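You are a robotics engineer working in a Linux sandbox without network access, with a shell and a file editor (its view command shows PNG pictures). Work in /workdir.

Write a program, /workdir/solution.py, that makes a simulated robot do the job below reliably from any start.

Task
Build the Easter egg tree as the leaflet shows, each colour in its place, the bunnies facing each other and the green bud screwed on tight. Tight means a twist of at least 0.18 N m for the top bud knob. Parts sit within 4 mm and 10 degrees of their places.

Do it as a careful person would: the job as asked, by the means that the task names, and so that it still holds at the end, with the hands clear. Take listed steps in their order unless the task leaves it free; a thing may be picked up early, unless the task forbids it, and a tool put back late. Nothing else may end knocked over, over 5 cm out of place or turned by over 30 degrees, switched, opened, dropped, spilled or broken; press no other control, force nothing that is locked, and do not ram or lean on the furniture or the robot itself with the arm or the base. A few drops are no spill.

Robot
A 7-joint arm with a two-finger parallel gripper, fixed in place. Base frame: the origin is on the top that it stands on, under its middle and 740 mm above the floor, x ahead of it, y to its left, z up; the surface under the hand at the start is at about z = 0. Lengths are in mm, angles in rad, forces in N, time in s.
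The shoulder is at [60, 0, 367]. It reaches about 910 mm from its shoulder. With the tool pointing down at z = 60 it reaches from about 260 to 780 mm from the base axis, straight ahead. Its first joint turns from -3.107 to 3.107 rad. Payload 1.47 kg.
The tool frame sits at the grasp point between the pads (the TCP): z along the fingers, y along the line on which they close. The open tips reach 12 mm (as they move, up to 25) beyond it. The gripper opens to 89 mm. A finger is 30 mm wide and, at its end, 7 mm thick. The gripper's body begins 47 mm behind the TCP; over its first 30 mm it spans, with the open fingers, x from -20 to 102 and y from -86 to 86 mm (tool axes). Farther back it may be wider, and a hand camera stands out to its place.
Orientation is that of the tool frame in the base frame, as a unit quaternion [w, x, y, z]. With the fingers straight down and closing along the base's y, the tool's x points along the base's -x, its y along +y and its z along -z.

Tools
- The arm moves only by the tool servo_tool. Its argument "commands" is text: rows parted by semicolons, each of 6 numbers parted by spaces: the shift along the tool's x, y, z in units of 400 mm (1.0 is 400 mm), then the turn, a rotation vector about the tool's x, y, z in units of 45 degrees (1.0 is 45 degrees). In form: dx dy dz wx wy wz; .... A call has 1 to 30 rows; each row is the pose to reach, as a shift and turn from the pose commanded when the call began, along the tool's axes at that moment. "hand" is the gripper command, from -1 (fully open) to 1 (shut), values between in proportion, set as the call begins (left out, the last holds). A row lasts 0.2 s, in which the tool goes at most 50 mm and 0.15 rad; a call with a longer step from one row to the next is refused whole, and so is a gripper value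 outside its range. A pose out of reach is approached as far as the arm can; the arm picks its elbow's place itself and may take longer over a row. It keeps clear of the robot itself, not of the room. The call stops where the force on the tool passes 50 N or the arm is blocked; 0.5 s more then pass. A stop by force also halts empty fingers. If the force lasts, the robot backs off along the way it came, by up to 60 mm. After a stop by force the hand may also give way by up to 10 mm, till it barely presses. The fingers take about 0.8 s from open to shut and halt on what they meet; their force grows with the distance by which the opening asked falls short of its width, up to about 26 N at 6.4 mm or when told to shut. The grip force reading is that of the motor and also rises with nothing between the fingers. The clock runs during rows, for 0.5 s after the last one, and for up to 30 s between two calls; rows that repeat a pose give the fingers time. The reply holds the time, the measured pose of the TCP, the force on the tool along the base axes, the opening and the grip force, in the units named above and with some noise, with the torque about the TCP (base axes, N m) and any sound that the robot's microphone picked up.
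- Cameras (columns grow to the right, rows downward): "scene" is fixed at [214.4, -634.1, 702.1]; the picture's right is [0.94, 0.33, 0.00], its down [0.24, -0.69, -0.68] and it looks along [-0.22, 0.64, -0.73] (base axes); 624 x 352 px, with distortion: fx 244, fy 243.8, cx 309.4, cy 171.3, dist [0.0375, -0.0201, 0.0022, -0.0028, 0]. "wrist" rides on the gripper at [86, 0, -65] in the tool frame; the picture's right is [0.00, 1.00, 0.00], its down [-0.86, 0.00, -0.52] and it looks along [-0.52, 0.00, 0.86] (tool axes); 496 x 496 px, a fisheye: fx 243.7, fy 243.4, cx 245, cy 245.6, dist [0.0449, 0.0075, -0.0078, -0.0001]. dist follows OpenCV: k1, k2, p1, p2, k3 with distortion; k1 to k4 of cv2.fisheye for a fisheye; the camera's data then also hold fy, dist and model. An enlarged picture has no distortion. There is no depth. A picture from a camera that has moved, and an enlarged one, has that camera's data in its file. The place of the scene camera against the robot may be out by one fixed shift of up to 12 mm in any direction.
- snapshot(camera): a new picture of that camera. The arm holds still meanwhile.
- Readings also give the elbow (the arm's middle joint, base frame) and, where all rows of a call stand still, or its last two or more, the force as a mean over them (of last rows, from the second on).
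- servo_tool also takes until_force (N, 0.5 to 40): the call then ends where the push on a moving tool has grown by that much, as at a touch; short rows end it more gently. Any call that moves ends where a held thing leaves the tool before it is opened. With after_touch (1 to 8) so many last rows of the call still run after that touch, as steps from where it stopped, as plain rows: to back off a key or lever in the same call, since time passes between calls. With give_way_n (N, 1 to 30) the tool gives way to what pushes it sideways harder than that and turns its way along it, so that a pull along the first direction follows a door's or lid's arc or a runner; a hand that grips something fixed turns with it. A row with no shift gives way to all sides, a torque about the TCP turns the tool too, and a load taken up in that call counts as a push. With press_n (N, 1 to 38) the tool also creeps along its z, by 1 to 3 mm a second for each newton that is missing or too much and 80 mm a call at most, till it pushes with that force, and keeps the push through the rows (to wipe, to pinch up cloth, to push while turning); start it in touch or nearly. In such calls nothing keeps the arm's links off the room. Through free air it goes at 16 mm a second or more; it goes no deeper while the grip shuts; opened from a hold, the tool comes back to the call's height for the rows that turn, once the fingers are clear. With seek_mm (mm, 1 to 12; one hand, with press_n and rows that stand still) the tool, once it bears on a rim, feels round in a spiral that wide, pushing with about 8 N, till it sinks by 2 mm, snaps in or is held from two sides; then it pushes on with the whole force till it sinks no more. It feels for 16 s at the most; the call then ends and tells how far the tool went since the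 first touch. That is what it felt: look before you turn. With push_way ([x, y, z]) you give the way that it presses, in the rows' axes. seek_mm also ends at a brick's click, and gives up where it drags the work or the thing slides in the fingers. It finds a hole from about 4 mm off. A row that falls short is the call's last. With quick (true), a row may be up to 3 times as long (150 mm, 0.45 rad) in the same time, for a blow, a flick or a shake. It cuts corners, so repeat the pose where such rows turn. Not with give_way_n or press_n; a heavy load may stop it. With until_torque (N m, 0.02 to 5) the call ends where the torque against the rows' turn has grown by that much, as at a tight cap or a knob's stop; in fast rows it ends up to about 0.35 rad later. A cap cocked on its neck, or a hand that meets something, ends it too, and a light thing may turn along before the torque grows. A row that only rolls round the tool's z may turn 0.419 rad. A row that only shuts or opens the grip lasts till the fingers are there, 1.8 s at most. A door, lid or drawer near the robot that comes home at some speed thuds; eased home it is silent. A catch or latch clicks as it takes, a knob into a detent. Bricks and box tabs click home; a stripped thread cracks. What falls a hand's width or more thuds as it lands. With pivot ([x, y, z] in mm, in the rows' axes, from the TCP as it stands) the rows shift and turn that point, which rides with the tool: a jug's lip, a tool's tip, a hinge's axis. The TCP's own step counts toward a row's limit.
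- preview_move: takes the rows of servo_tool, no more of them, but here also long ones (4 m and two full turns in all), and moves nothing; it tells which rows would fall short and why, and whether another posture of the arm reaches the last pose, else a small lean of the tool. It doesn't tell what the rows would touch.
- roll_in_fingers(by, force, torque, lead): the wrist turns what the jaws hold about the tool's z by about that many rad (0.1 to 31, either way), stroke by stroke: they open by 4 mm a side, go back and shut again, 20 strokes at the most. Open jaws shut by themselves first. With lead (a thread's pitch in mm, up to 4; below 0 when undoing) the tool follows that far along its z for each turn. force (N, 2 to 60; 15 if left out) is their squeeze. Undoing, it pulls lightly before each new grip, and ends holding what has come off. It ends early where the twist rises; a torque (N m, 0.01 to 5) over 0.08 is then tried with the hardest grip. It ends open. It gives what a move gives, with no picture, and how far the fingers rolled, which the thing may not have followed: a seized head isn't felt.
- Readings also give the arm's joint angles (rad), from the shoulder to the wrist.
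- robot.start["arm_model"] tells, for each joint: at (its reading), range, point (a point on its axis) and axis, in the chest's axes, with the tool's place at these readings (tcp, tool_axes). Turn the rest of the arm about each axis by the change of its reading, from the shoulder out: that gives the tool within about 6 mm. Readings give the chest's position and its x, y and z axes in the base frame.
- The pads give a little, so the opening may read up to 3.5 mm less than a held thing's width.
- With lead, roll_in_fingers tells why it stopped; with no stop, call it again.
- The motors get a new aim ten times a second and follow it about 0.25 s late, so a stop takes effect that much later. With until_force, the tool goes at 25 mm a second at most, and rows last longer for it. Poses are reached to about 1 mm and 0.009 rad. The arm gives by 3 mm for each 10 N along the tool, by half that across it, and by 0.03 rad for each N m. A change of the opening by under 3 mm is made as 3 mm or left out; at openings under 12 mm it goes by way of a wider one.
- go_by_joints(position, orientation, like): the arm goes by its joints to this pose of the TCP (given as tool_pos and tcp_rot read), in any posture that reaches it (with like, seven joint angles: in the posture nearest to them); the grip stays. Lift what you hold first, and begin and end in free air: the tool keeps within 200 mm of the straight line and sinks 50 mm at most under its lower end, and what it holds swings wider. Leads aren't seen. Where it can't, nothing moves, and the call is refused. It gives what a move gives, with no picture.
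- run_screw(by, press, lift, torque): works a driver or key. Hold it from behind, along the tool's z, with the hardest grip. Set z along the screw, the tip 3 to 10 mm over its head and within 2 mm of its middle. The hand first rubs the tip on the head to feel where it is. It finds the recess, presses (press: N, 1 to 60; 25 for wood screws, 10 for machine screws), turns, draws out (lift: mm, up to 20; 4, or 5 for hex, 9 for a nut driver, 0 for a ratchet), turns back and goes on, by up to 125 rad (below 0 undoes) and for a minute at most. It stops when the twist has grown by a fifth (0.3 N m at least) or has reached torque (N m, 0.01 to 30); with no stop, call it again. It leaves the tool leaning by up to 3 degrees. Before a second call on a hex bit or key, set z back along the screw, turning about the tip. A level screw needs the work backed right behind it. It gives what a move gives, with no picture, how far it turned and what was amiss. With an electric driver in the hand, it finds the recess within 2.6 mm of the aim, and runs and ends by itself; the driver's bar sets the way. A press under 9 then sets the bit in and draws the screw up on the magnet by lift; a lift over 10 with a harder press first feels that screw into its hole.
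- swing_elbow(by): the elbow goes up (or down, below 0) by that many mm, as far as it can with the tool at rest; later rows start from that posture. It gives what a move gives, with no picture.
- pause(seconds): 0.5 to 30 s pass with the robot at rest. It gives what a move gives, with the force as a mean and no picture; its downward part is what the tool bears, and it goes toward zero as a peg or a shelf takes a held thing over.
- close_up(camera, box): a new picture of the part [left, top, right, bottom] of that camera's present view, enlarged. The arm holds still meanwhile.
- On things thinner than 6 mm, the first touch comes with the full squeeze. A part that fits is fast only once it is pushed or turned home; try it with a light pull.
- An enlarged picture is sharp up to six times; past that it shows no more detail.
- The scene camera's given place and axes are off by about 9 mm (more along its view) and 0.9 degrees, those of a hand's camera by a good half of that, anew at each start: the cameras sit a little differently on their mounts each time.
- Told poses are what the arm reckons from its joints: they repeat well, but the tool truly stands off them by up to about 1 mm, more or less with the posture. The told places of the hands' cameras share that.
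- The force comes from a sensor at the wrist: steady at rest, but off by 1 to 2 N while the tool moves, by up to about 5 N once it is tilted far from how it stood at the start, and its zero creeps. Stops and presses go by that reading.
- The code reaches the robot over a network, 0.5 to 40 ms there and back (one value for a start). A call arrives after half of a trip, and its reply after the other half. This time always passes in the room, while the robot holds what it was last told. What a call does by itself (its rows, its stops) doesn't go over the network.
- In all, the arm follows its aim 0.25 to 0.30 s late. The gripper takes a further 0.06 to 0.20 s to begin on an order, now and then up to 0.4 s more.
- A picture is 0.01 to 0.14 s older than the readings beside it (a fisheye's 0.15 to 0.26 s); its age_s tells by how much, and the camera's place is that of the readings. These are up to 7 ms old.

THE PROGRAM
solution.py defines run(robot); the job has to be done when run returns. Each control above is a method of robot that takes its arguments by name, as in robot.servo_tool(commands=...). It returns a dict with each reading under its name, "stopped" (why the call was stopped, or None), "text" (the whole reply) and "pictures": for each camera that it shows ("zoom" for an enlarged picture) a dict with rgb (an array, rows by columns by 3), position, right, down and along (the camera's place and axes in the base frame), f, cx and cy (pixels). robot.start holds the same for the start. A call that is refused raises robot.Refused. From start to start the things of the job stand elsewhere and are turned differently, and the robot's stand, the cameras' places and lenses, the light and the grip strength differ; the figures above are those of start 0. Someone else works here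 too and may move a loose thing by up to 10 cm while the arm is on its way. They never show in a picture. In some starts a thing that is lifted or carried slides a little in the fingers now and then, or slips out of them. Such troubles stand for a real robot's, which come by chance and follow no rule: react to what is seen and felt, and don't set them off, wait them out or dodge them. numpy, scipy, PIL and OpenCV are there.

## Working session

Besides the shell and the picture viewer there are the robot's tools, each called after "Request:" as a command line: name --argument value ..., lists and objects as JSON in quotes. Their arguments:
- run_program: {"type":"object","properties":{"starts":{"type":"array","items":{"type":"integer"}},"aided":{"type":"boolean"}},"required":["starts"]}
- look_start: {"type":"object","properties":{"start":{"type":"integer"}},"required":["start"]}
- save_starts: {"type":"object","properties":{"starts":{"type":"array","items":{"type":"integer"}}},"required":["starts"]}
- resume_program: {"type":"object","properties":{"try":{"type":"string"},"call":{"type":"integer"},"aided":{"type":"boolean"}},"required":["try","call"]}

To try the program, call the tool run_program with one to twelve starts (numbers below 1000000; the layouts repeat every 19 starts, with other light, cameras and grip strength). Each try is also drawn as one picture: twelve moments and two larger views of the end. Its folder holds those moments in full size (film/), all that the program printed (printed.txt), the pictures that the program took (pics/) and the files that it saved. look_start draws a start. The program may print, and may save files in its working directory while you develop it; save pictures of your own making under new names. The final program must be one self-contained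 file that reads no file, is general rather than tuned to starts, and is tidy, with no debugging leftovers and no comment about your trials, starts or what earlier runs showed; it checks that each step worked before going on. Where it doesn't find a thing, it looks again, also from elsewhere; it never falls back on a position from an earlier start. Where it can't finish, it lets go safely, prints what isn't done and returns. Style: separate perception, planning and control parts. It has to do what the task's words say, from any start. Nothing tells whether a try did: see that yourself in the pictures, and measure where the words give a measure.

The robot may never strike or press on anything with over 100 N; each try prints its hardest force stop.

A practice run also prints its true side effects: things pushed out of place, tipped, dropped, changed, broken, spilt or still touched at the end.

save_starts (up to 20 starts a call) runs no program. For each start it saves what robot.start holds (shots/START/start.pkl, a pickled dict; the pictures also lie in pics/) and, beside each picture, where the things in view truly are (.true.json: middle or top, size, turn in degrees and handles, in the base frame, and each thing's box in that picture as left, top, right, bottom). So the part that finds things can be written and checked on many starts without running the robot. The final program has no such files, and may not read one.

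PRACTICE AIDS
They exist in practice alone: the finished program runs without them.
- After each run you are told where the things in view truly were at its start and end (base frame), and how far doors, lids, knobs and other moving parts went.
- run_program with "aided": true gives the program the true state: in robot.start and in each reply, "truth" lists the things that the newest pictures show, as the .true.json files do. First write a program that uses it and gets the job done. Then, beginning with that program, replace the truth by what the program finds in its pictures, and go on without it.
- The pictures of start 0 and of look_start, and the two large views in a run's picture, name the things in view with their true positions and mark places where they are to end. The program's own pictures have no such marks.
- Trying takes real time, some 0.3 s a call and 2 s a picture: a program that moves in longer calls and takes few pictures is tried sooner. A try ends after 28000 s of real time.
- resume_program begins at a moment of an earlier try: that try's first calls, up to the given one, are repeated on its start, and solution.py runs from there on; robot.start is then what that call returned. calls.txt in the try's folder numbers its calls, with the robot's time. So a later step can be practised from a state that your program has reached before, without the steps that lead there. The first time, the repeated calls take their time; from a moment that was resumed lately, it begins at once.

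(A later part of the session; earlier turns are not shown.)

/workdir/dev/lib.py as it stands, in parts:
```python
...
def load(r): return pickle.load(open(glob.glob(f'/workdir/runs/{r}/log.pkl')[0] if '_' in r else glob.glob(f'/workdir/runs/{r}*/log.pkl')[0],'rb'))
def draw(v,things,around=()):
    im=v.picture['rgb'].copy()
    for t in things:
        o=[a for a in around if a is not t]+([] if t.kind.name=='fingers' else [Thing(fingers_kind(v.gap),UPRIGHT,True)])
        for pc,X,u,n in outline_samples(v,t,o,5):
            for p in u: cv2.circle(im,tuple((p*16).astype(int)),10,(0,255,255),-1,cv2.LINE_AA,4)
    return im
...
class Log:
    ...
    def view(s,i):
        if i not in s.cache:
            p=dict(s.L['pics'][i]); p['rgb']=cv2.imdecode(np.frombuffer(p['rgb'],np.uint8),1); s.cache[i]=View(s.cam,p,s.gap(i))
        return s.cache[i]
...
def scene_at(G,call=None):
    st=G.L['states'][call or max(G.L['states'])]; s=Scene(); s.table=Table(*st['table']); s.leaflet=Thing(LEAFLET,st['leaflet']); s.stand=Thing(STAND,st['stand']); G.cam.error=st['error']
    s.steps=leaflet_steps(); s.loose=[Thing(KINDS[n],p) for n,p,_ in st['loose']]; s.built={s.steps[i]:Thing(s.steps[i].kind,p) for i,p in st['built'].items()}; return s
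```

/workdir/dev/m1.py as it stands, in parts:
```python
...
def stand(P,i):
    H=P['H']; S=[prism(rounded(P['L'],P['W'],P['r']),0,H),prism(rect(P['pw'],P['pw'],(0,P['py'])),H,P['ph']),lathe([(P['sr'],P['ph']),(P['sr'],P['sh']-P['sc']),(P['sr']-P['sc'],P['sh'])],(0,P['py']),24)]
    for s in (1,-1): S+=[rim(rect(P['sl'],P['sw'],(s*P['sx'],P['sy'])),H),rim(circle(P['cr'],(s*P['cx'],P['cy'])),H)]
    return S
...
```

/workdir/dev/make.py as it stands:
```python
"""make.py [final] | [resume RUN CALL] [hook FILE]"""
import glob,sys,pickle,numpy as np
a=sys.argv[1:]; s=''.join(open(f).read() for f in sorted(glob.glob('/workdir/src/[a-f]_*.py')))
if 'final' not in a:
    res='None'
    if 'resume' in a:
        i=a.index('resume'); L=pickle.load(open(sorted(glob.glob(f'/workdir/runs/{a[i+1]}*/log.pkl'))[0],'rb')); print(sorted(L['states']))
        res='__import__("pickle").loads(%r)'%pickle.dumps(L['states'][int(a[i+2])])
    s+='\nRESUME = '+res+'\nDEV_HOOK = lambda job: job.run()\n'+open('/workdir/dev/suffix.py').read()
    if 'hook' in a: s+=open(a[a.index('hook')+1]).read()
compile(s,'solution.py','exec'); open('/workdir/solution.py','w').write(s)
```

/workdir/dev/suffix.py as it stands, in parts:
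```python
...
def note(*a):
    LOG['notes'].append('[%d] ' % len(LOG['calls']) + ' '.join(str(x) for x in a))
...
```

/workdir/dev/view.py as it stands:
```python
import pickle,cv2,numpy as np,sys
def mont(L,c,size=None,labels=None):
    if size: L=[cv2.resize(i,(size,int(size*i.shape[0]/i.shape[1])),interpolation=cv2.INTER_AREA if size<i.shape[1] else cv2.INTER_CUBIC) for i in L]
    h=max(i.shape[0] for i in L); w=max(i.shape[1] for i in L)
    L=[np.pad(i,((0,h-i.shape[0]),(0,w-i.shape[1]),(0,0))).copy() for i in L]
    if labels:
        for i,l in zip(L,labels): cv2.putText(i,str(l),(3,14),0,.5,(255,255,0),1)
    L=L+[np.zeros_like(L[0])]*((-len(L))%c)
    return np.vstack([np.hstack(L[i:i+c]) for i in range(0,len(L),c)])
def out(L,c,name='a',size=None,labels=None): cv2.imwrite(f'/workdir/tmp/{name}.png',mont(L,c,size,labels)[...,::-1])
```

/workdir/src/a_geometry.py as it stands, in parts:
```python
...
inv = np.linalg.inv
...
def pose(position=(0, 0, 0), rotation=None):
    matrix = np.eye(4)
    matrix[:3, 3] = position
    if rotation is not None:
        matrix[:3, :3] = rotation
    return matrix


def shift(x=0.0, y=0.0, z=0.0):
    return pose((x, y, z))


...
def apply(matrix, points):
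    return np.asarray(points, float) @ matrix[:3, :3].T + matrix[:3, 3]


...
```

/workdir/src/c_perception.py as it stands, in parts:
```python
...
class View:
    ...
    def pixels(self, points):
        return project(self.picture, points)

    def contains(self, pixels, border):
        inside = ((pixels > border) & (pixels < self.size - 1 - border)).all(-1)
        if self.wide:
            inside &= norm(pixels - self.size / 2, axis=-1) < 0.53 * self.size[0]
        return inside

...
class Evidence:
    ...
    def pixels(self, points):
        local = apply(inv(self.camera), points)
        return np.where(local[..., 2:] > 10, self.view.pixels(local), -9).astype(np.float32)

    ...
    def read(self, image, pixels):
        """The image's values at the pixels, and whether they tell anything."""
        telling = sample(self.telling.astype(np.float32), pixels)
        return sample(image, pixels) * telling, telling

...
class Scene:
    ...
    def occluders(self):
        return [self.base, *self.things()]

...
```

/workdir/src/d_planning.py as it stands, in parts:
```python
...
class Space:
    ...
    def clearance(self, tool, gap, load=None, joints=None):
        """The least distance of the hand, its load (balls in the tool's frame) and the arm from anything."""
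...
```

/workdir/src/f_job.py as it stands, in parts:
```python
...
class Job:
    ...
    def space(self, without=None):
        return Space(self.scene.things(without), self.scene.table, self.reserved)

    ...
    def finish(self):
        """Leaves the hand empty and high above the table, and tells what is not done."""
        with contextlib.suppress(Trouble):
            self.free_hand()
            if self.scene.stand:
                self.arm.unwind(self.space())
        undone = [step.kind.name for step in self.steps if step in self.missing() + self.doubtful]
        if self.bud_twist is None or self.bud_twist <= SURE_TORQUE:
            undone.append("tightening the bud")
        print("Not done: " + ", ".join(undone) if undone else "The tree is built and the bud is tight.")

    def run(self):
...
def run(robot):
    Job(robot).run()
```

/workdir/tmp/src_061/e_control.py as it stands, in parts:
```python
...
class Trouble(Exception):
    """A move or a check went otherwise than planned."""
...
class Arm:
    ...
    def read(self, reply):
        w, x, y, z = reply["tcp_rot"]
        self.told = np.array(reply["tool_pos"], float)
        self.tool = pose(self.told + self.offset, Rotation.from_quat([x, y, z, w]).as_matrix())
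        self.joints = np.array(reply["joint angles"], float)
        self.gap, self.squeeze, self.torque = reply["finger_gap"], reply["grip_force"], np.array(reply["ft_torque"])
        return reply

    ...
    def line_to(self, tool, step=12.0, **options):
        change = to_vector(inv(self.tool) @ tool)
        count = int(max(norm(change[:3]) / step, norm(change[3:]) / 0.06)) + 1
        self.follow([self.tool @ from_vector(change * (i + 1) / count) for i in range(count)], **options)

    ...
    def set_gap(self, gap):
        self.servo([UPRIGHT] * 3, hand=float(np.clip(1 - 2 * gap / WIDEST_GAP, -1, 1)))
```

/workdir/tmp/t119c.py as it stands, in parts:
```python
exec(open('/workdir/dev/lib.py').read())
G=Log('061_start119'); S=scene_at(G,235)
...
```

```bash
cd /workdir && dev/n 062_start119; grep -n -i "tulip" runs/062_start119/notes.txt | head -30
```

```text
== 062_start119
[69] LOOKED mount [ -3.1  -4.6 -10.2  -0.3  -0.3  -0.2] found 18 of 18 ['bud', 'tulip']
[73] plan tulip LYING c26.6 hold (0, 0, 23.7) [ 35 202  54  -5   0] [ 35 202  54  -5   0] !
[89] SLID tulip 4.5 mm 9.8 deg s0.64
[92] ODD ['out of reach, approached as far as the arm can: row 2 (row 2: joint 1 at its end (1 is at the shoulder); short by 21.0 mm and 0.052 rad)']
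[103] PUT DOWN tulip
[110] CUT 2 of 5 [ 2.1  0.6 -0.6  2.1 -0.5  0.4  1.5] !
[114] CUT 2 of 5 [ 2.1  0.7 -0.6  2.1 -0.5  0.4  1.5] !
[118] CUT 2 of 5 [ 2.2  0.7 -0.6  2.1 -0.5  0.4  1.5] !
[118] TROUBLE in take there is no free route
[235] LOOKED mount [ -3.1  -4.6 -10.2  -0.3  -0.3  -0.2] found 18 of 18 ['tulip', 'bud']
[263] PUT DOWN tulip
[320] SLID white bunny 1.8 mm 0.8 deg s0.87
[338] feel 7 True [257.7 207.2  62.3] [-0.1, 0.2, -0.2] !
[360] SLID brown bunny 3.5 mm 1.6 deg s0.95
[384] plan short sleeve  c12.7 hold (0, 0, 15) [ 90 450  27  90  63] [ 23 271  49 121  63] !
[387] CUT 19 of 20 [ 0.7 -0.3 -0.   2.7 -1.8 -0.   1.8] !
[389] CUT 6 of 9 [ 3.  -1.  -2.3  2.2 -2.5 -0.4  0.8] !
[390] ODD ['out of reach, approached as far as the arm can: row 2 (row 2: joint 1, 5 at its end (1 is at the shoulder); short by 15.0 mm and 0.105 rad)']
[416] SLID short sleeve 1.8 mm 5.0 deg s0.68
[417] TROUBLE in build the short sleeve sits too badly in the hand
[425] PUT DOWN short sleeve
[482] LOOKED mount [ -3.1  -4.6 -10.2  -0.3  -0.3  -0.2] found 15 of 15 ['bud']
[527] PUT DOWN short sleeve
[531] plan short sleeve  c12.6 hold (0, 0, 15) [ -88  283   27 -107   63] [ 23 271  48 121  63] !
[588]  #539 locate long branch [ 0.2 -5.7  0.1  0.3  0.1 -0.1] s0.82 !
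[596] SLID long branch 4.0 mm 0.5 deg s0.86
[601] SLID long branch 4.1 mm 4.2 deg s0.64
[796] feel 7 True [301.7 114.8 226.7] [-1.2, 1.1, -1.0] !
[798] feel 9 True [302.4 114.7 226.7] [-1.4, 1.3, 0.0] !
[799] feel 11 True [302.6 114.4 226.4] [-1.4, 2.0, -0.7] !
[799] TROUBLE in insert the long sleeve is stuck on its way home
[812] PUT DOWN long sleeve
[879]  #668 track_stand stand [-2.1 -1.5 -1.1 -0.   0.   0. ] s0.89 !
[879] LOOKED mount [ -3.1  -4.6 -10.2  -0.3  -0.3  -0.2] found 9 of 9 ['bud']
[915] feel 7 True [301.1 115.7 177.5] [-3.3, 3.9, -1.2] !
[917] feel 9 True [301.5 115.3 168.4] [-2.7, 4.2, -1.0] !
[918] feel 11 True [301.2 114.7 107.1] [-2.1, 1.9, 0.2] !
[1006] feel 7 True [236.  117.6 146.7] [-2.8, 0.4, 1.6] !
[1082] feel 7 True [302.7 121.3 180.5] [-0.8, -0.1, -0.5] !
[1084] feel 9 True [303.1 121.8 165. ] [-0.7, -0.1, -0.6] !
[1155] PUT DOWN bud
[1189] roll_in_fingers None [301.2 110.8 216.8] 20.001 .
[1194] roll_in_fingers None [301.9 110.8 213.8] 16.93 .
[1202] roll_in_fingers the twist at the wrist rose to the torque asked for [301.  110.5 216.2] 1.466 .
[1209] roll_in_fingers None [301.8 110.6 217.1] 1.501 .
[1228] twist 0.237 grip 21.1
[1229] roll_in_fingers None [301.4 110.4 217.7] 1.501 .
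[1248] twist 0.250 grip 21.3
[1249] roll_in_fingers None [301.6 110.4 217.1] 1.501 .
[1268] twist 0.227 grip 21.5
[1307] feel 7 True [309.5 166.7 210.6] [-0.6, -0.2, -0.1] !
5:[58]  #p4 presence tulip 0.83 
6:[58]  #p7 presence tulip 0.91 
7:[58]  #p8 presence tulip 0.99 
8:[58]  #p10 presence tulip 0.84 
9:[58]  #p11 presence tulip 0.88 
10:[58]  #p13 presence tulip 0.88 
11:[58]  #p14 presence tulip 0.97 
12:[58]  #p16 presence tulip 0.84 
13:[58]  #p17 presence tulip 0.87 
14:[58]  #p19 presence tulip 0.87 
15:[58]  #p20 presence tulip 0.88 
16:[58]  #p22 presence tulip 0.80 
17:[58]  #p23 presence tulip 0.87 
18:[58]  #p25 presence tulip 0.71 
19:[58]  #1 sits tulip [-0.1  0.1  0.6 -0.1  0.1  0. ] s0.89 
20:[58]  #2 sits tulip [-0.1  0.2  1.  -0.2  0.3  0. ] s0.90 
34:[58]  #45 confirm tulip [-0.1  0.9  2.6 11.   8.1 -4.5] s0.40 !
35:[58]  #47 confirm tulip [ -1.5  -0.8   6.2  -2.  -12.9 -10.5] s0.50 !
36:[58]  #49 confirm tulip [ 3.5 -3.2  8.6  8.2 11.   1.3] s0.58 !
37:[58]  #51 confirm tulip [ 0.5 -1.2 -3.7 -9.2 -5.6 -0. ] s0.56 !
45:[58]  #86 confirm tulip [ 0.  -0.  -0.1  1.7 -1.3  3.5] s0.94 
46:[58]  #88 confirm tulip [ 1.7  0.1  4.8  4.3  2.3 -0. ] s0.61 !
47:[58]  #90 confirm tulip [-1.   1.1 -1.   3.8  4.1 -2.3] s0.90 
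48:[58]  #92 confirm tulip [ 0.9 -3.2  6.3 -2.8 -5.8 -1.2] s0.56 !
49:[58]  #94 confirm tulip [-2.3 -5.2  2.1 -5.   5.3 -0. ] s0.50 !
50:[58]  #96 confirm tulip [-2.2  0.5 -2.1 -3.4  2.7  3.4] s0.41 !
51:[58]  #98 confirm tulip [ -4.6   6.  -11.4  -5.4  -0.4  -2.1] s0.61 !
52:[58]  #100 confirm tulip [ -4.    2.9 -12.7   2.5   2.2   1.3] s0.60 !
53:[58]  #102 confirm tulip [-2.   1.5 -0.1  9.3 14.6  2.1] s0.67 !
54:[58]  #104 confirm tulip [-1.9  1.9  0.1  5.3 -2.2  1.8] s0.42 !
```

View /workdir/runs/062_start119/film.png

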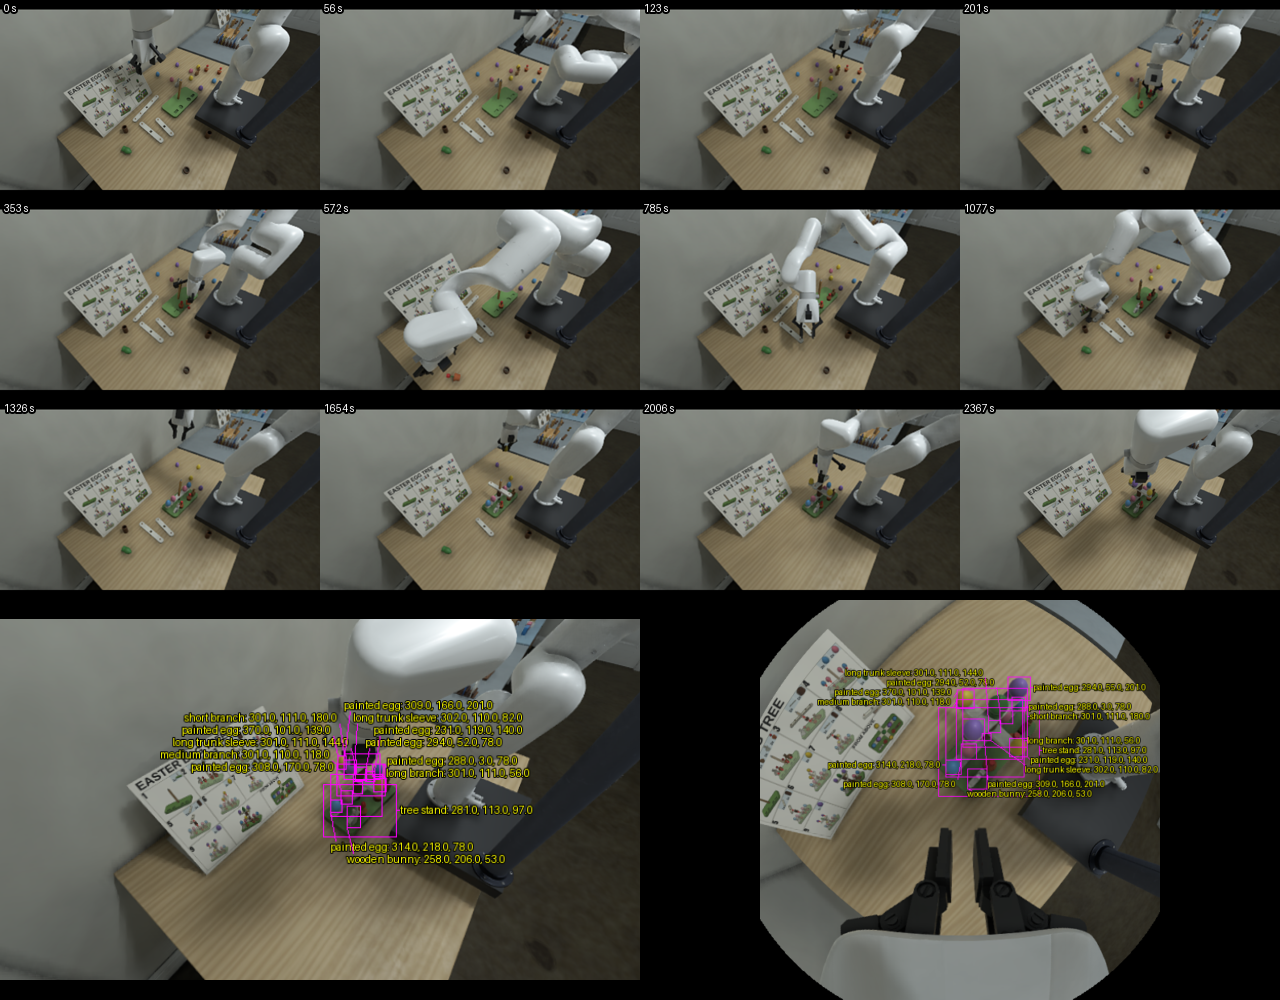

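```bash
cd /workdir && cat > tmp/slips.py <<'E'
exec(open('/workdir/dev/lib.py').read())
import re,os
for f in sorted(glob.glob('/workdir/runs/*/notes.txt')):
    t=open(f).read(); r=f.split('/')[-2]
    if int(r[:3])<35: continue
    ms=re.findall(r'\[(\d+)\] TROUBLE in \w+ the (.*?) has slipped out',t)
    if not ms: continue
    try: L=load(r)
    except Exception as e: continue
    done=open(f.replace('notes','printed')).read()
    for n,name in ms:
        n=int(n); st=[L['states'][k] for k in sorted(L.get('states',{})) if k<=n]
        if not st: continue
        c=[x for x in L['calls'][:n] if 'tool_pos' in x[2]]
        p=apply(inv(st[-1]['stand']),c[-1][2]['tool_pos'])
        print(r,n,name,p.round(0),'OK' if 'tree is built' in done else 'FAIL')
E
python3 tmp/slips.py
```

```text
037_start7 208 white bunny [357. 170.  90.] FAIL
046_start9 206 short sleeve [130. 177.  45.] FAIL
052_start1 213 white bunny [-156.   65.  111.] OK
054_start100 658 medium branch [-211.   63.  114.] OK
054_start103 857 bud [-252.  -83.   72.] OK
054_start104 367 long branch [-175.   21.  161.] FAIL
055_start108 670 long sleeve [-334.  -66.  153.] OK
055_start108 854 bud [  8. 189.  69.] OK
055_start110 279 short sleeve [ 13.  89. 229.] OK
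056_start104 253 long branch [ 72. 203.  53.] OK
057_start113 568 long branch [-186.   51.  170.] OK
057_start113 665 long branch [-38.  21. 220.] OK
061_start119 164 tulip [ 49. -31.  63.] FAIL
061_start123 956 bud [-141. -109.  173.] OK
```

```bash
cd /workdir && cat > dev/h_slip.py <<'E'

def DEV_HOOK(job):
    rng = np.random.default_rng(int(job.arm.robot.start['pictures']['wrist']['rgb'].astype(np.int64).sum()))
    chosen = {job.steps[i] for i in rng.choice(len(job.steps), 4, replace=False)}
    line_up = job.line_up
    def slipping(step, symmetry):
        if step in chosen:
            chosen.remove(step); arm = job.arm
            for _ in range(10):
                tool = shift(*rng.normal(0, 18, 2), rng.uniform(0, 15)) @ arm.tool
                if job.space().clearance(tool, arm.gap + 12, arm.load) > 6: arm.line_to(tool); break
            name = arm.held.kind.name; note('DROPPED', name, apply(inv(job.scene.stand.pose), apply(arm.tool, arm.held.centre)).round())
            arm.held = None; arm.set_gap(arm.gap + 8)
            raise Trouble(f'the {name} has slipped out of the hand')
        line_up(step, symmetry)
    job.line_up = slipping; job.SETBACKS_IN_A_ROW = 5
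    job.run()
E
python3 dev/make.py hook dev/h_slip.py; cat dev/n
```

```text
#!/bin/bash
# short notes of runs: only flagged lines
for f in /workdir/runs/$1*/notes.txt; do echo "== $f" | sed 's#/workdir/runs/##;s#/notes.txt##'; grep -v ' $\|plan none\|heard: thud\| confirm ' $f | cut -c1-170; done
```

Request:
run_program --starts '[124,125,126,127,128,129]'

```text
start 124: the program ran to its end; ended at 2502 s after 1936 calls; force stops 0; side effects: none; picture: runs/063_start124/film.png
truly, at the start (base frame, mm): tree stand middle [241.0, -106.0, 97.0], turned -89.0 degrees; short trunk sleeve middle [126.0, 325.0, 11.0], turned -20.0 degrees; long branch middle [314.0, 80.0, 12.0], turned 171.0 degrees; painted egg middle [561.0, -301.0, 21.0], turned -107.0 degrees; painted egg middle [602.0, -204.0, 21.0], turned -43.0 degrees; painted egg middle [420.0, -527.0, 21.0], turned 59.0 degrees; painted egg middle [191.0, -575.0, 21.0], turned 17.0 degrees; long trunk sleeve middle [81.0, 393.0, 25.0], turned 131.0 degrees; medium branch middle [347.0, 203.0, 12.0], turned 35.0 degrees; painted egg middle [192.0, -491.0, 21.0], turned -93.0 degrees; painted egg middle [383.0, -113.0, 21.0], turned 148.0 degrees; long trunk sleeve middle [386.0, 398.0, 25.0], turned 162.0 degrees; short branch middle [258.0, 335.0, 12.0], turned -13.0 degrees; painted egg middle [326.0, -356.0, 21.0], turned -156.0 degrees; painted egg middle [82.0, -373.0, 21.0], turned 140.0 degrees; wooden bunny middle [368.0, -279.0, 38.0], turned -72.0 degrees
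truly, at the end (base frame, mm): tree stand middle [220.0, -123.0, 97.0], turned -112.0 degrees; long branch middle [239.0, -131.0, 56.0], turned 68.0 degrees; painted egg middle [261.0, -76.0, 77.0], turned 7.0 degrees; painted egg middle [216.0, -186.0, 77.0], turned -6.0 degrees; painted egg middle [279.0, -31.0, 77.0], turned 128.0 degrees; painted egg middle [198.0, -231.0, 77.0], turned -96.0 degrees; long trunk sleeve middle [485.0, -298.0, 25.0], turned 37.0 degrees; medium branch middle [347.0, 203.0, 12.0], turned 35.0 degrees; painted egg middle [192.0, -491.0, 21.0], turned -93.0 degrees; painted egg middle [383.0, -113.0, 21.0], turned 148.0 degrees; long trunk sleeve middle [239.0, -131.0, 82.0], turned -81.0 degrees; short branch middle [258.0, 335.0, 12.0], turned -13.0 degrees; painted egg middle [326.0, -356.0, 21.0], turned -156.0 degrees; painted egg middle [82.0, -373.0, 21.0], turned 140.0 degrees; wooden bunny middle [224.0, -27.0, 53.0], turned -112.0 degrees; potted wooden tulip middle [205.0, -71.0, 46.0], turned 52.0 degrees
Setback: the stand is not where it should be.
Setback: the tulip has slipped out of the hand.
Setback: the tulip is not where it was.
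Setback: the white bunny found no way in.
Setback: the short sleeve has slipped out of the hand.
Setback: no blue egg is to be seen.
Setback: no blue egg is to be seen.
Setback: no blue egg is to be seen.
Setback: the long sleeve has slipped out of the hand.
Setback: the long sleeve is stuck on its way home.
Setback: the long sleeve has moved.
Setback: the long sleeve is stuck on its way home.
Setback: the long sleeve is stuck on its way home.
Not done: long sleeve, medium branch, yellow egg, yellow egg, long sleeve, short branch, bud, purple egg, purple egg, tightening the bud
1934 calls 700 pics 2112s (robot 861s)

start 125: the program ran to its end; ended at 1966 s after 1400 calls; force stops 0; side effects: none; picture: runs/063_start125/film.png
truly, at the start (base frame, mm): tree stand middle [292.0, 107.0, 97.0], turned -89.0 degrees; short trunk sleeve middle [438.0, 482.0, 11.0], turned -40.0 degrees; long branch middle [216.0, 293.0, 12.0], turned -6.0 degrees; painted egg middle [334.0, -211.0, 21.0], turned -9.0 degrees; painted egg middle [595.0, 21.0, 21.0], turned 67.0 degrees; painted egg middle [402.0, 115.0, 21.0], turned -42.0 degrees; painted egg middle [405.0, -334.0, 21.0], turned 105.0 degrees; long trunk sleeve middle [422.0, 345.0, 25.0], turned 148.0 degrees; medium branch middle [266.0, 643.0, 12.0], turned 179.0 degrees; painted egg middle [221.0, -228.0, 21.0], turned -119.0 degrees; painted egg middle [105.0, -274.0, 21.0], turned 11.0 degrees; long trunk sleeve middle [73.0, 512.0, 25.0], turned -15.0 degrees; short branch middle [240.0, 439.0, 12.0], turned 110.0 degrees; painted egg middle [136.0, -379.0, 21.0], turned -165.0 degrees; painted egg middle [459.0, -232.0, 21.0], turned -103.0 degrees; wooden bunny middle [415.0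, -108.0, 38.0], turned -69.0 degrees
truly, at the end (base frame, mm): tree stand middle [292.0, 107.0, 97.0], turned -89.0 degrees; long branch middle [312.0, 108.0, 56.0], turned -89.0 degrees; painted egg middle [310.0, 168.0, 77.0], turned 97.0 degrees; painted egg middle [313.0, 48.0, 77.0], turned 126.0 degrees; painted egg middle [315.0, 0.0, 77.0], turned -131.0 degrees; painted egg middle [309.0, 216.0, 77.0], turned -118.0 degrees; long trunk sleeve middle [312.0, 108.0, 82.0], turned -16.0 degrees; medium branch middle [266.0, 643.0, 12.0], turned 179.0 degrees; painted egg middle [221.0, -228.0, 21.0], turned -119.0 degrees; painted egg middle [105.0, -274.0, 21.0], turned 11.0 degrees; long trunk sleeve middle [582.0, 109.0, 13.0], turned -151.0 degrees; short branch middle [240.0, 439.0, 12.0], turned 110.0 degrees; painted egg middle [136.0, -379.0, 21.0], turned -165.0 degrees; painted egg middle [459.0, -232.0, 21.0], turned -103.0 degrees; wooden bunny middle [255.0, 196.0, 53.0], turned -89.0 degrees; potted wooden tulip middle [257.0, 149.0, 46.0], turned 6.0 degrees
Setback: the tulip has slipped out of the hand.
Setback: the white bunny has slipped out of the hand.
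Setback: the white bunny has shifted in the hand.
Setback: the long sleeve has slipped out of the hand.
Setback: no medium branch can be brought to its place.
Setback: no medium branch can be brought to its place.
Setback: no medium branch can be brought to its place.
Setback: no medium branch can be brought to its place.
Setback: no medium branch can be brought to its place.
Not done: medium branch, yellow egg, yellow egg, long sleeve, short branch, bud, purple egg, purple egg, tightening the bud
1399 calls 497 pics 1803s (robot 621s)

start 126: the program ran to its end; ended at 2735 s after 1803 calls; force stops 0; side effects: none; picture: runs/063_start126/film.png
truly, at the start (base frame, mm): tree stand middle [249.0, 41.0, 97.0], turned 87.0 degrees; short trunk sleeve middle [397.0, 385.0, 11.0], turned -147.0 degrees; long branch middle [79.0, 302.0, 12.0], turned -54.0 degrees; painted egg middle [392.0, 67.0, 21.0], turned 47.0 degrees; painted egg middle [125.0, -263.0, 21.0], turned -115.0 degrees; painted egg middle [353.0, -201.0, 21.0], turned 123.0 degrees; painted egg middle [65.0, -374.0, 21.0], turned 129.0 degrees; long trunk sleeve middle [409.0, 179.0, 25.0], turned -39.0 degrees; medium branch middle [198.0, 486.0, 12.0], turned -88.0 degrees; painted egg middle [274.0, -397.0, 21.0], turned -32.0 degrees; painted egg middle [186.0, -351.0, 21.0], turned 25.0 degrees; long trunk sleeve middle [304.0, 374.0, 25.0], turned -85.0 degrees; short branch middle [291.0, 300.0, 12.0], turned 19.0 degrees; painted egg middle [387.0, -444.0, 21.0], turned 68.0 degrees; painted egg middle [382.0, -379.0, 21.0], turned 156.0 degrees; wooden bunny middle [275.0, -175.0, 38.0], turned -110.0 degrees
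truly, at the end (base frame, mm): tree stand middle [327.0, -4.0, 97.0], turned 75.0 degrees; short trunk sleeve middle [307.0, 1.0, 34.0], turned -30.0 degrees; long branch middle [307.0, 1.0, 56.0], turned -106.0 degrees; painted egg middle [323.0, 59.0, 78.0], turned 92.0 degrees; painted egg middle [291.0, -57.0, 78.0], turned -102.0 degrees; painted egg middle [337.0, 105.0, 78.0], turned 105.0 degrees; painted egg middle [278.0, -103.0, 78.0], turned 127.0 degrees; long trunk sleeve middle [307.0, 2.0, 144.0], turned -101.0 degrees; medium branch middle [307.0, 1.0, 118.0], turned 164.0 degrees; painted egg middle [374.0, -18.0, 139.0], turned -2.0 degrees; painted egg middle [241.0, 21.0, 139.0], turned 43.0 degrees; long trunk sleeve middle [307.0, 1.0, 82.0], turned -142.0 degrees; short branch middle [307.0, 1.0, 180.0], turned 74.0 degrees; painted egg middle [292.0, -52.0, 201.0], turned 19.0 degrees; painted egg middle [323.0, 55.0, 201.0], turned -88.0 degrees; wooden bunny middle [335.0, -101.0, 53.0], turned 75.0 degrees
Setback: the tulip has slipped out of the hand.
Setback: the white bunny has slipped out of the hand.
Setback: the white bunny has slipped out of the hand.
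Setback: the blue egg is not where it was.
Setback: the blue egg has slipped out of the hand.
Setback: the blue egg has slipped out of the hand.
Setback: the bud has slipped out of the hand.
The tree is built and the bud is tight.
1803 calls 589 pics 2080s (robot 962s)

start 127: the program ran to its end; ended at 1641 s after 1147 calls; force stops 0; side effects: none; picture: runs/063_start127/film.png
truly, at the start (base frame, mm): tree stand middle [264.0, -55.0, 97.0], turned -95.0 degrees; short trunk sleeve middle [444.0, 157.0, 11.0], turned 78.0 degrees; long branch middle [281.0, 128.0, 12.0], turned 2.0 degrees; painted egg middle [121.0, -239.0, 21.0], turned 156.0 degrees; painted egg middle [490.0, -181.0, 21.0], turned 69.0 degrees; painted egg middle [228.0, -495.0, 21.0], turned 89.0 degrees; painted egg middle [382.0, -552.0, 21.0], turned -41.0 degrees; long trunk sleeve middle [402.0, 298.0, 25.0], turned 42.0 degrees; medium branch middle [320.0, 312.0, 12.0], turned -81.0 degrees; painted egg middle [222.0, -438.0, 21.0], turned 66.0 degrees; painted egg middle [600.0, -267.0, 21.0], turned -23.0 degrees; long trunk sleeve middle [74.0, 238.0, 25.0], turned -154.0 degrees; short branch middle [175.0, 337.0, 12.0], turned -163.0 degrees; painted egg middle [399.0, -229.0, 21.0], turned -160.0 degrees; painted egg middle [130.0, -446.0, 21.0], turned -64.0 degrees; wooden bunny middle [341.0, -274.0, 38.0], turned -116.0 degrees
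truly, at the end (base frame, mm): tree stand middle [264.0, -55.0, 97.0], turned -95.0 degrees; long branch middle [284.0, -57.0, 57.0], turned -94.0 degrees; painted egg middle [288.0, 3.0, 76.0], turned -57.0 degrees; painted egg middle [280.0, -116.0, 80.0], turned 180.0 degrees; painted egg middle [243.0, -159.0, 44.0], turned 62.0 degrees; painted egg middle [291.0, 52.0, 75.0], turned 91.0 degrees; long trunk sleeve middle [402.0, 298.0, 25.0], turned 42.0 degrees; medium branch middle [320.0, 312.0, 12.0], turned -81.0 degrees; painted egg middle [222.0, -438.0, 21.0], turned 66.0 degrees; painted egg middle [600.0, -267.0, 21.0], turned -23.0 degrees; long trunk sleeve middle [74.0, 238.0, 25.0], turned -154.0 degrees; short branch middle [175.0, 337.0, 12.0], turned -163.0 degrees; painted egg middle [552.0, -393.0, 16.0], turned -76.0 degrees; painted egg middle [130.0, -446.0, 21.0], turned -64.0 degrees; wooden bunny middle [237.0, 38.0, 53.0], turned -94.0 degrees; potted wooden tulip middle [234.0, -9.0, 46.0], turned 40.0 degrees
Setback: the long branch has slipped out of the hand.
Setback: the pink egg has slipped out of the hand.
Setback: the blue egg has slipped out of the hand.
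Setback: no blue egg can be brought to its place.
Setback: no blue egg can be brought to its place.
Setback: no blue egg can be brought to its place.
Setback: no blue egg can be brought to its place.
Not done: blue egg, long sleeve, medium branch, yellow egg, yellow egg, long sleeve, short branch, bud, purple egg, purple egg, tightening the bud
1147 calls 419 pics 1633s (robot 527s)

start 128: the program ran to its end; ended at 884 s after 626 calls; force stops 0; side effects: none; picture: runs/063_start128/film.png
truly, at the start (base frame, mm): tree stand middle [222.0, 204.0, 97.0], turned -112.0 degrees; short trunk sleeve middle [359.0, 507.0, 11.0], turned 64.0 degrees; long branch middle [320.0, 412.0, 12.0], turned -2.0 degrees; painted egg middle [362.0, 271.0, 21.0], turned -167.0 degrees; painted egg middle [237.0, -72.0, 21.0], turned 141.0 degrees; painted egg middle [118.0, -192.0, 21.0], turned 81.0 degrees; painted egg middle [389.0, -145.0, 21.0], turned 92.0 degrees; long trunk sleeve middle [363.0, 662.0, 25.0], turned 177.0 degrees; medium branch middle [19.0, 400.0, 12.0], turned -64.0 degrees; painted egg middle [240.0, -134.0, 21.0], turned 102.0 degrees; painted egg middle [549.0, 201.0, 21.0], turned 152.0 degrees; long trunk sleeve middle [421.0, 588.0, 25.0], turned 117.0 degrees; short branch middle [251.0, 651.0, 12.0], turned 52.0 degrees; painted egg middle [190.0, 0.0, 21.0], turned 10.0 degrees; painted egg middle [531.0, 92.0, 21.0], turned -163.0 degrees; wooden bunny middle [349.0, 13.0, 38.0], turned -89.0 degrees
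truly, at the end (base frame, mm): tree stand middle [267.0, 205.0, 97.0], turned -87.0 degrees; short trunk sleeve middle [359.0, 507.0, 11.0], turned 64.0 degrees; long branch middle [320.0, 412.0, 12.0], turned -2.0 degrees; painted egg middle [362.0, 271.0, 21.0], turned -167.0 degrees; painted egg middle [237.0, -72.0, 21.0], turned 141.0 degrees; painted egg middle [118.0, -192.0, 21.0], turned 81.0 degrees; painted egg middle [389.0, -145.0, 21.0], turned 92.0 degrees; long trunk sleeve middle [363.0, 662.0, 25.0], turned 177.0 degrees; medium branch middle [19.0, 400.0, 12.0], turned -64.0 degrees; painted egg middle [240.0, -134.0, 21.0], turned 102.0 degrees; painted egg middle [549.0, 201.0, 21.0], turned 152.0 degrees; long trunk sleeve middle [421.0, 588.0, 25.0], turned 117.0 degrees; short branch middle [251.0, 651.0, 12.0], turned 52.0 degrees; painted egg middle [190.0, 0.0, 21.0], turned 10.0 degrees; painted egg middle [531.0, 92.0, 21.0], turned -163.0 degrees; wooden bunny middle [229.0, 294.0, 53.0], turned -87.0 degrees
Setback: the brown bunny has slipped out of the hand.
Setback: no brown bunny can be brought to its place.
Setback: no brown bunny can be brought to its place.
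Setback: no brown bunny can be brought to its place.
Setback: no brown bunny can be brought to its place.
Not done: brown bunny, short sleeve, long branch, pink egg, pink egg, blue egg, blue egg, long sleeve, medium branch, yellow egg, yellow egg, long sleeve, short branch, bud, purple egg, purple egg, tightening the bud
625 calls 225 pics 1239s (robot 268s)

start 129: the program ran to its end; ended at 962 s after 769 calls; force stops 0; side effects: none; picture: runs/063_start129/film.png
truly, at the start (base frame, mm): tree stand middle [468.0, 38.0, 97.0], turned 12.0 degrees; short trunk sleeve middle [306.0, 432.0, 11.0], turned -5.0 degrees; long branch middle [220.0, 207.0, 12.0], turned 113.0 degrees; painted egg middle [484.0, -215.0, 21.0], turned -49.0 degrees; painted egg middle [250.0, -133.0, 21.0], turned 10.0 degrees; painted egg middle [267.0, 23.0, 21.0], turned 161.0 degrees; painted egg middle [115.0, -261.0, 21.0], turned -12.0 degrees; long trunk sleeve middle [269.0, 607.0, 25.0], turned -6.0 degrees; medium branch middle [162.0, 421.0, 12.0], turned 21.0 degrees; painted egg middle [224.0, -433.0, 21.0], turned 1.0 degrees; painted egg middle [429.0, -354.0, 21.0], turned -101.0 degrees; long trunk sleeve middle [356.0, 390.0, 25.0], turned 1.0 degrees; short branch middle [390.0, 520.0, 12.0], turned 165.0 degrees; painted egg middle [173.0, -155.0, 21.0], turned 49.0 degrees; painted egg middle [168.0, -236.0, 21.0], turned 6.0 degrees; wooden bunny middle [388.0, -103.0, 38.0], turned -75.0 degrees
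truly, at the end (base frame, mm): tree stand middle [468.0, 38.0, 97.0], turned 12.0 degrees; short trunk sleeve middle [464.0, 57.0, 34.0], turned -53.0 degrees; long branch middle [464.0, 57.0, 56.0], turned -168.0 degrees; painted egg middle [405.0, 45.0, 77.0], turned 7.0 degrees; painted egg middle [637.0, 88.0, 16.0], turned -100.0 degrees; painted egg middle [267.0, 23.0, 21.0], turned 161.0 degrees; painted egg middle [115.0, -261.0, 21.0], turned -12.0 degrees; long trunk sleeve middle [269.0, 607.0, 25.0], turned -6.0 degrees; medium branch middle [162.0, 421.0, 12.0], turned 21.0 degrees; painted egg middle [224.0, -433.0, 21.0], turned 1.0 degrees; painted egg middle [429.0, -354.0, 21.0], turned -101.0 degrees; long trunk sleeve middle [356.0, 390.0, 25.0], turned 1.0 degrees; short branch middle [390.0, 520.0, 12.0], turned 165.0 degrees; painted egg middle [173.0, -155.0, 21.0], turned 49.0 degrees; painted egg middle [168.0, -236.0, 21.0], turned 6.0 degrees; wooden bunny middle [387.0, -14.0, 53.0], turned 12.0 degrees
Setback: the pink egg has slipped out of the hand.
Setback: no pink egg can be brought to its place.
Setback: no pink egg can be brought to its place.
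Setback: no pink egg can be brought to its place.
Setback: no pink egg can be brought to its place.
Not done: pink egg, blue egg, blue egg, long sleeve, medium branch, yellow egg, yellow egg, long sleeve, short branch, bud, purple egg, purple egg, tightening the bud
769 calls 299 pics 1062s (robot 328s)
```

```bash
cd /workdir && for s in 124 125 127 128 129; do dev/n 063_start$s | grep -v "CUT\|SLID\|feel \| #" | head -32; done; ls runs/063_start124/film
```

```text
== 063_start124
[100] LOOKED mount [ 0.5  0.2 -9.6 -0.2 -0.1 -0.4] found 19 of 19 ['bud']
[100] MOVE STAND [0. 0.] -12.0 !
[105] TROUBLE in place_stand the stand is not where it should be
[161] LOOKED mount [ 0.5  0.2 -9.6 -0.2 -0.1 -0.4] found 18 of 19 ['bud']
[161] MOVE STAND [ 31.1 -31.1] -25.0 !
[239] DROPPED tulip [ 62. -60.  94.]
[242] TROUBLE in build the tulip has slipped out of the hand
[308] LOOKED mount [ 0.5  0.2 -9.6 -0.2 -0.1 -0.4] found 17 of 18 ['tulip', 'bud']
[323] plan tulip LYING c39.9 hold (0, 0, 23.7) [-80 170  34   5 -15] [-80 170  34   5 -15] !
[344] PUT DOWN tulip
[353] TROUBLE in take the tulip is not where it was
[476] LOOKED mount [ 0.5  0.2 -9.6 -0.2 -0.1 -0.4] found 17 of 18 ['tulip', 'bud']
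[535] plan white bunny  c14.1 hold (3, 0, 36) [-42 414  47 150 -25] [ -9 166  62  76 -25] !
[591] TROUBLE in insert the white bunny found no way in
[602] PUT DOWN white bunny
[659] LOOKED mount [ 0.5  0.2 -9.6 -0.2 -0.1 -0.4] found 16 of 17 ['bud']
[730] plan short sleeve  c15.9 hold (0, 0, 15) [ 77 327  26  73  63] [-38 229  49 136  63] !
[750] DROPPED short sleeve [ 22.  33. 241.]
[753] TROUBLE in build the short sleeve has slipped out of the hand
[825] LOOKED mount [ 0.5  0.2 -9.6 -0.2 -0.1 -0.4] found 14 of 15 ['bud']
[829] plan short sleeve  c19.1 hold (0, 0, 15) [-43 248  49 133  63] [ -35  230   49 -138   63] !
[1031] TROUBLE in build no blue egg is to be seen
[1089] LOOKED mount [ 0.5  0.2 -9.6 -0.2 -0.1 -0.4] found 9 of 10 ['bud']
[1089] TROUBLE in build no blue egg is to be seen
[1194] LOOKED mount [ 0.5  0.2 -9.6 -0.2 -0.1 -0.4] found 9 of 10 ['bud']
[1194] TROUBLE in build no blue egg is to be seen
[1293] LOOKED mount [ 0.5  0.2 -9.6 -0.2 -0.1 -0.4] found 10 of 10 ['bud']
[1363] DROPPED long sleeve [ -1.  15. 255.]
[1366] TROUBLE in build the long sleeve has slipped out of the hand
[1429] LOOKED mount [ 0.5  0.2 -9.6 -0.2 -0.1 -0.4] found 8 of 9 ['bud']
[1466] TROUBLE in insert the long sleeve is stuck on its way home
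== 063_start125
[97] LOOKED mount [-3.9  5.  -3.1  0.3  0.1  0.2] found 19 of 19 ['bud']
[120] DROPPED tulip [-74. -23.  94.]
[123] TROUBLE in build the tulip has slipped out of the hand
[191] LOOKED mount [-3.9  5.  -3.1  0.3  0.1  0.2] found 19 of 19 ['bud']
[284] DROPPED white bunny [-92.   2. 101.]
[287] TROUBLE in build the white bunny has slipped out of the hand
[354] LOOKED mount [-3.9  5.  -3.1  0.3  0.1  0.2] found 17 of 17 ['bud', 'white bunny']
[358] plan white bunny LYING c38.3 hold (3, 0, 36) [ 47 283  50  -2   0] [ 47 283  50  -2   0] !
[372] TROUBLE in take the white bunny has shifted in the hand
[381] PUT DOWN white bunny
[496] LOOKED mount [-3.9  5.  -3.1  0.3  0.1  0.2] found 17 of 17 ['white bunny', 'bud']
[500] plan white bunny LYING c17.8 hold (-4.1, 2.5, 22.5) [-14 490  29 129 -35] [ -7 423  29 -83  55] !
[525] PUT DOWN white bunny
[547] TROUBLE in command a move was refused: it found no way there; nothing moved
[624] plan short sleeve  c12.3 hold (0, 0, 15) [ 53 610  27 -83  63] [ 21 277  50 100  63] !
[891] DROPPED long sleeve [ -3.  29. 250.]
[894] TROUBLE in build the long sleeve has slipped out of the hand
[968] LOOKED mount [-3.9  5.  -3.1  0.3  0.1  0.2] found 9 of 9 ['bud', 'long sleeve']
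[1011] TROUBLE in build no medium branch can be brought to its place
[1082] LOOKED mount [-3.9  5.  -3.1  0.3  0.1  0.2] found 8 of 8 ['bud', 'long sleeve']
[1082] TROUBLE in build no medium branch can be brought to its place
[1187] LOOKED mount [-3.9  5.  -3.1  0.3  0.1  0.2] found 8 of 8 ['bud', 'long sleeve']
[1187] TROUBLE in build no medium branch can be brought to its place
[1290] LOOKED mount [-3.9  5.  -3.1  0.3  0.1  0.2] found 8 of 8 ['bud', 'long sleeve']
[1290] TROUBLE in build no medium branch can be brought to its place
[1397] LOOKED mount [-3.9  5.  -3.1  0.3  0.1  0.2] found 8 of 8 ['bud', 'long sleeve']
[1397] TROUBLE in build no medium branch can be brought to its place
== 063_start127
[97] LOOKED mount [-2.4 -0.5  6.3 -0.2  0.1 -0.2] found 19 of 19 ['bud']
[261] plan short sleeve  c17.7 hold (0, 0, 15) [ 24 410  27 -69  63] [ -12  236   49 -113   63] !
[323] DROPPED long branch [ 22.  36. 239.]
[326] TROUBLE in build the long branch has slipped out of the hand
[395] LOOKED mount [-2.4 -0.5  6.3 -0.2  0.1 -0.2] found 14 of 14 ['bud', 'purple egg']
[459] DROPPED pink egg [-42.  47. 121.]
[462] TROUBLE in build the pink egg has slipped out of the hand
[540] LOOKED mount [-2.4 -0.5  6.3 -0.2  0.1 -0.2] found 13 of 13 ['bud', 'pink egg', 'purple egg']
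[579] plan pink egg LYING c14.7 hold (0, 0, 16.5) [  30  391   31 -115  -37] [-31 259  86 131  69] !
[680] DROPPED blue egg [103.  -4. 131.]
[683] TROUBLE in build the blue egg has slipped out of the hand
[763] LOOKED mount [-2.4 -0.5  6.3 -0.2  0.1 -0.2] found 10 of 10 ['bud', 'purple egg']
[763] TROUBLE in build no blue egg can be brought to its place
[891] LOOKED mount [-2.4 -0.5  6.3 -0.2  0.1 -0.2] found 10 of 10 ['bud', 'purple egg']
[891] TROUBLE in build no blue egg can be brought to its place
[1015] LOOKED mount [-2.4 -0.5  6.3 -0.2  0.1 -0.2] found 10 of 10 ['bud', 'purple egg']
[1015] TROUBLE in build no blue egg can be brought to its place
[1143] LOOKED mount [-2.4 -0.5  6.3 -0.2  0.1 -0.2] found 10 of 10 ['bud', 'purple egg']
[1143] TROUBLE in build no blue egg can be brought to its place
== 063_start128
[93] LOOKED mount [ 1.1 -1.7  4.1 -0.1 -0.3 -0.1] found 19 of 19 ['bud']
[93] MOVE STAND [44.  0.] 25.0 !
[243] TROUBLE in command a move was refused: it found no way there; nothing moved
[252] DROPPED brown bunny [ 74. -15. 100.]
[255] TROUBLE in build the brown bunny has slipped out of the hand
[324] LOOKED mount [ 1.1 -1.7  4.1 -0.1 -0.3 -0.1] found 15 of 16 ['bud', 'brown bunny']
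[324] TROUBLE in build no brown bunny can be brought to its place
[424] LOOKED mount [ 1.1 -1.7  4.1 -0.1 -0.3 -0.1] found 16 of 16 ['bud', 'brown bunny']
[424] TROUBLE in build no brown bunny can be brought to its place
[521] LOOKED mount [ 1.1 -1.7  4.1 -0.1 -0.3 -0.1] found 16 of 16 ['bud', 'brown bunny']
[521] TROUBLE in build no brown bunny can be brought to its place
[621] LOOKED mount [ 1.1 -1.7  4.1 -0.1 -0.3 -0.1] found 16 of 16 ['bud', 'brown bunny']
[621] TROUBLE in build no brown bunny can be brought to its place
== 063_start129
[98] LOOKED mount [ 3.6  5.1 -4.5 -0.4 -0.2  0.5] found 19 of 19 ['bud']
[255] plan short sleeve  c12.8 hold (0, 0, 15) [ 62 494  26 -92  63] [ 10 407  49 -87  63] !
[385] DROPPED pink egg [ 68.  14. 128.]
[388] TROUBLE in build the pink egg has slipped out of the hand
[452] LOOKED mount [ 3.6  5.1 -4.5 -0.4 -0.2  0.5] found 12 of 12 ['bud', 'pink egg']
[452] TROUBLE in build no pink egg can be brought to its place
[556] LOOKED mount [ 3.6  5.1 -4.5 -0.4 -0.2  0.5] found 12 of 12 ['bud', 'pink egg']
[556] TROUBLE in build no pink egg can be brought to its place
[660] LOOKED mount [ 3.6  5.1 -4.5 -0.4 -0.2  0.5] found 12 of 12 ['bud', 'pink egg']
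[660] TROUBLE in build no pink egg can be brought to its place
[767] LOOKED mount [ 3.6  5.1 -4.5 -0.4 -0.2  0.5] found 12 of 12 ['bud', 'pink egg']
[767] TROUBLE in build no pink egg can be brought to its place
00_0s.png
01_58s.png
02_125s.png
03_244s.png
04_340s.png
05_598s.png
06_845s.png
07_1224s.png
08_1437s.png
09_1794s.png
10_2096s.png
11_2502s.png
```

```bash
cd /workdir && cat > tmp/last.py <<'E'
exec(open('/workdir/dev/lib.py').read())
ims=[]
for r,name in [a.split(':') for a in sys.argv[1:]]:
    G=Log(r); S=scene_at(G); P=[p for p in S.loose if p.kind.name==name.replace('_',' ')]
    P=sorted(P,key=lambda p:p.upright)[:1]; print(r,[(p.centre,p.pose[2,:3],apply(inv(S.stand.pose),p.centre)) for p in P])
    n=len(G.L['pics']); best=[]
    for i in range(n-70,n):
        v=G.view(i); c=apply(inv(v.tool@v.camera.mount),P[0].centre); px=v.pixels(c)
        if not v.wide and v.contains(px,40) and c[2]>0: best.append((-v.picture['f']/c[2],i))
    ims+=[draw(G.view(i),P,S.occluders()) for _,i in sorted(best)[:9:4]]
out(ims,6,'a',330)
E
python3 tmp/last.py 063_start127:blue_egg 063_start128:brown_bunny 063_start129:pink_egg 063_start125:medium_branch
```

```text
063_start127 [(array([ 242.59, -159.1 ,   44.42]), array([-0., -0.,  1.]), array([105.35, -12.43,  44.75]))]
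063_start128 [(array([294.64, 163.08,  29.63]), array([ 0.,  1., -0.]), array([42.54, 26.24, 30.47]))]
063_start129 [(array([636.42,  87.45,  13.82]), array([-0.99,  0.  , -0.13]), array([175.89,  13.98,  14.75]))]
063_start125 [(array([266.36, 643.95,   8.55]), array([-0., -0.,  1.]), array([-536.83,  -11.35,    8.6 ]))]
```

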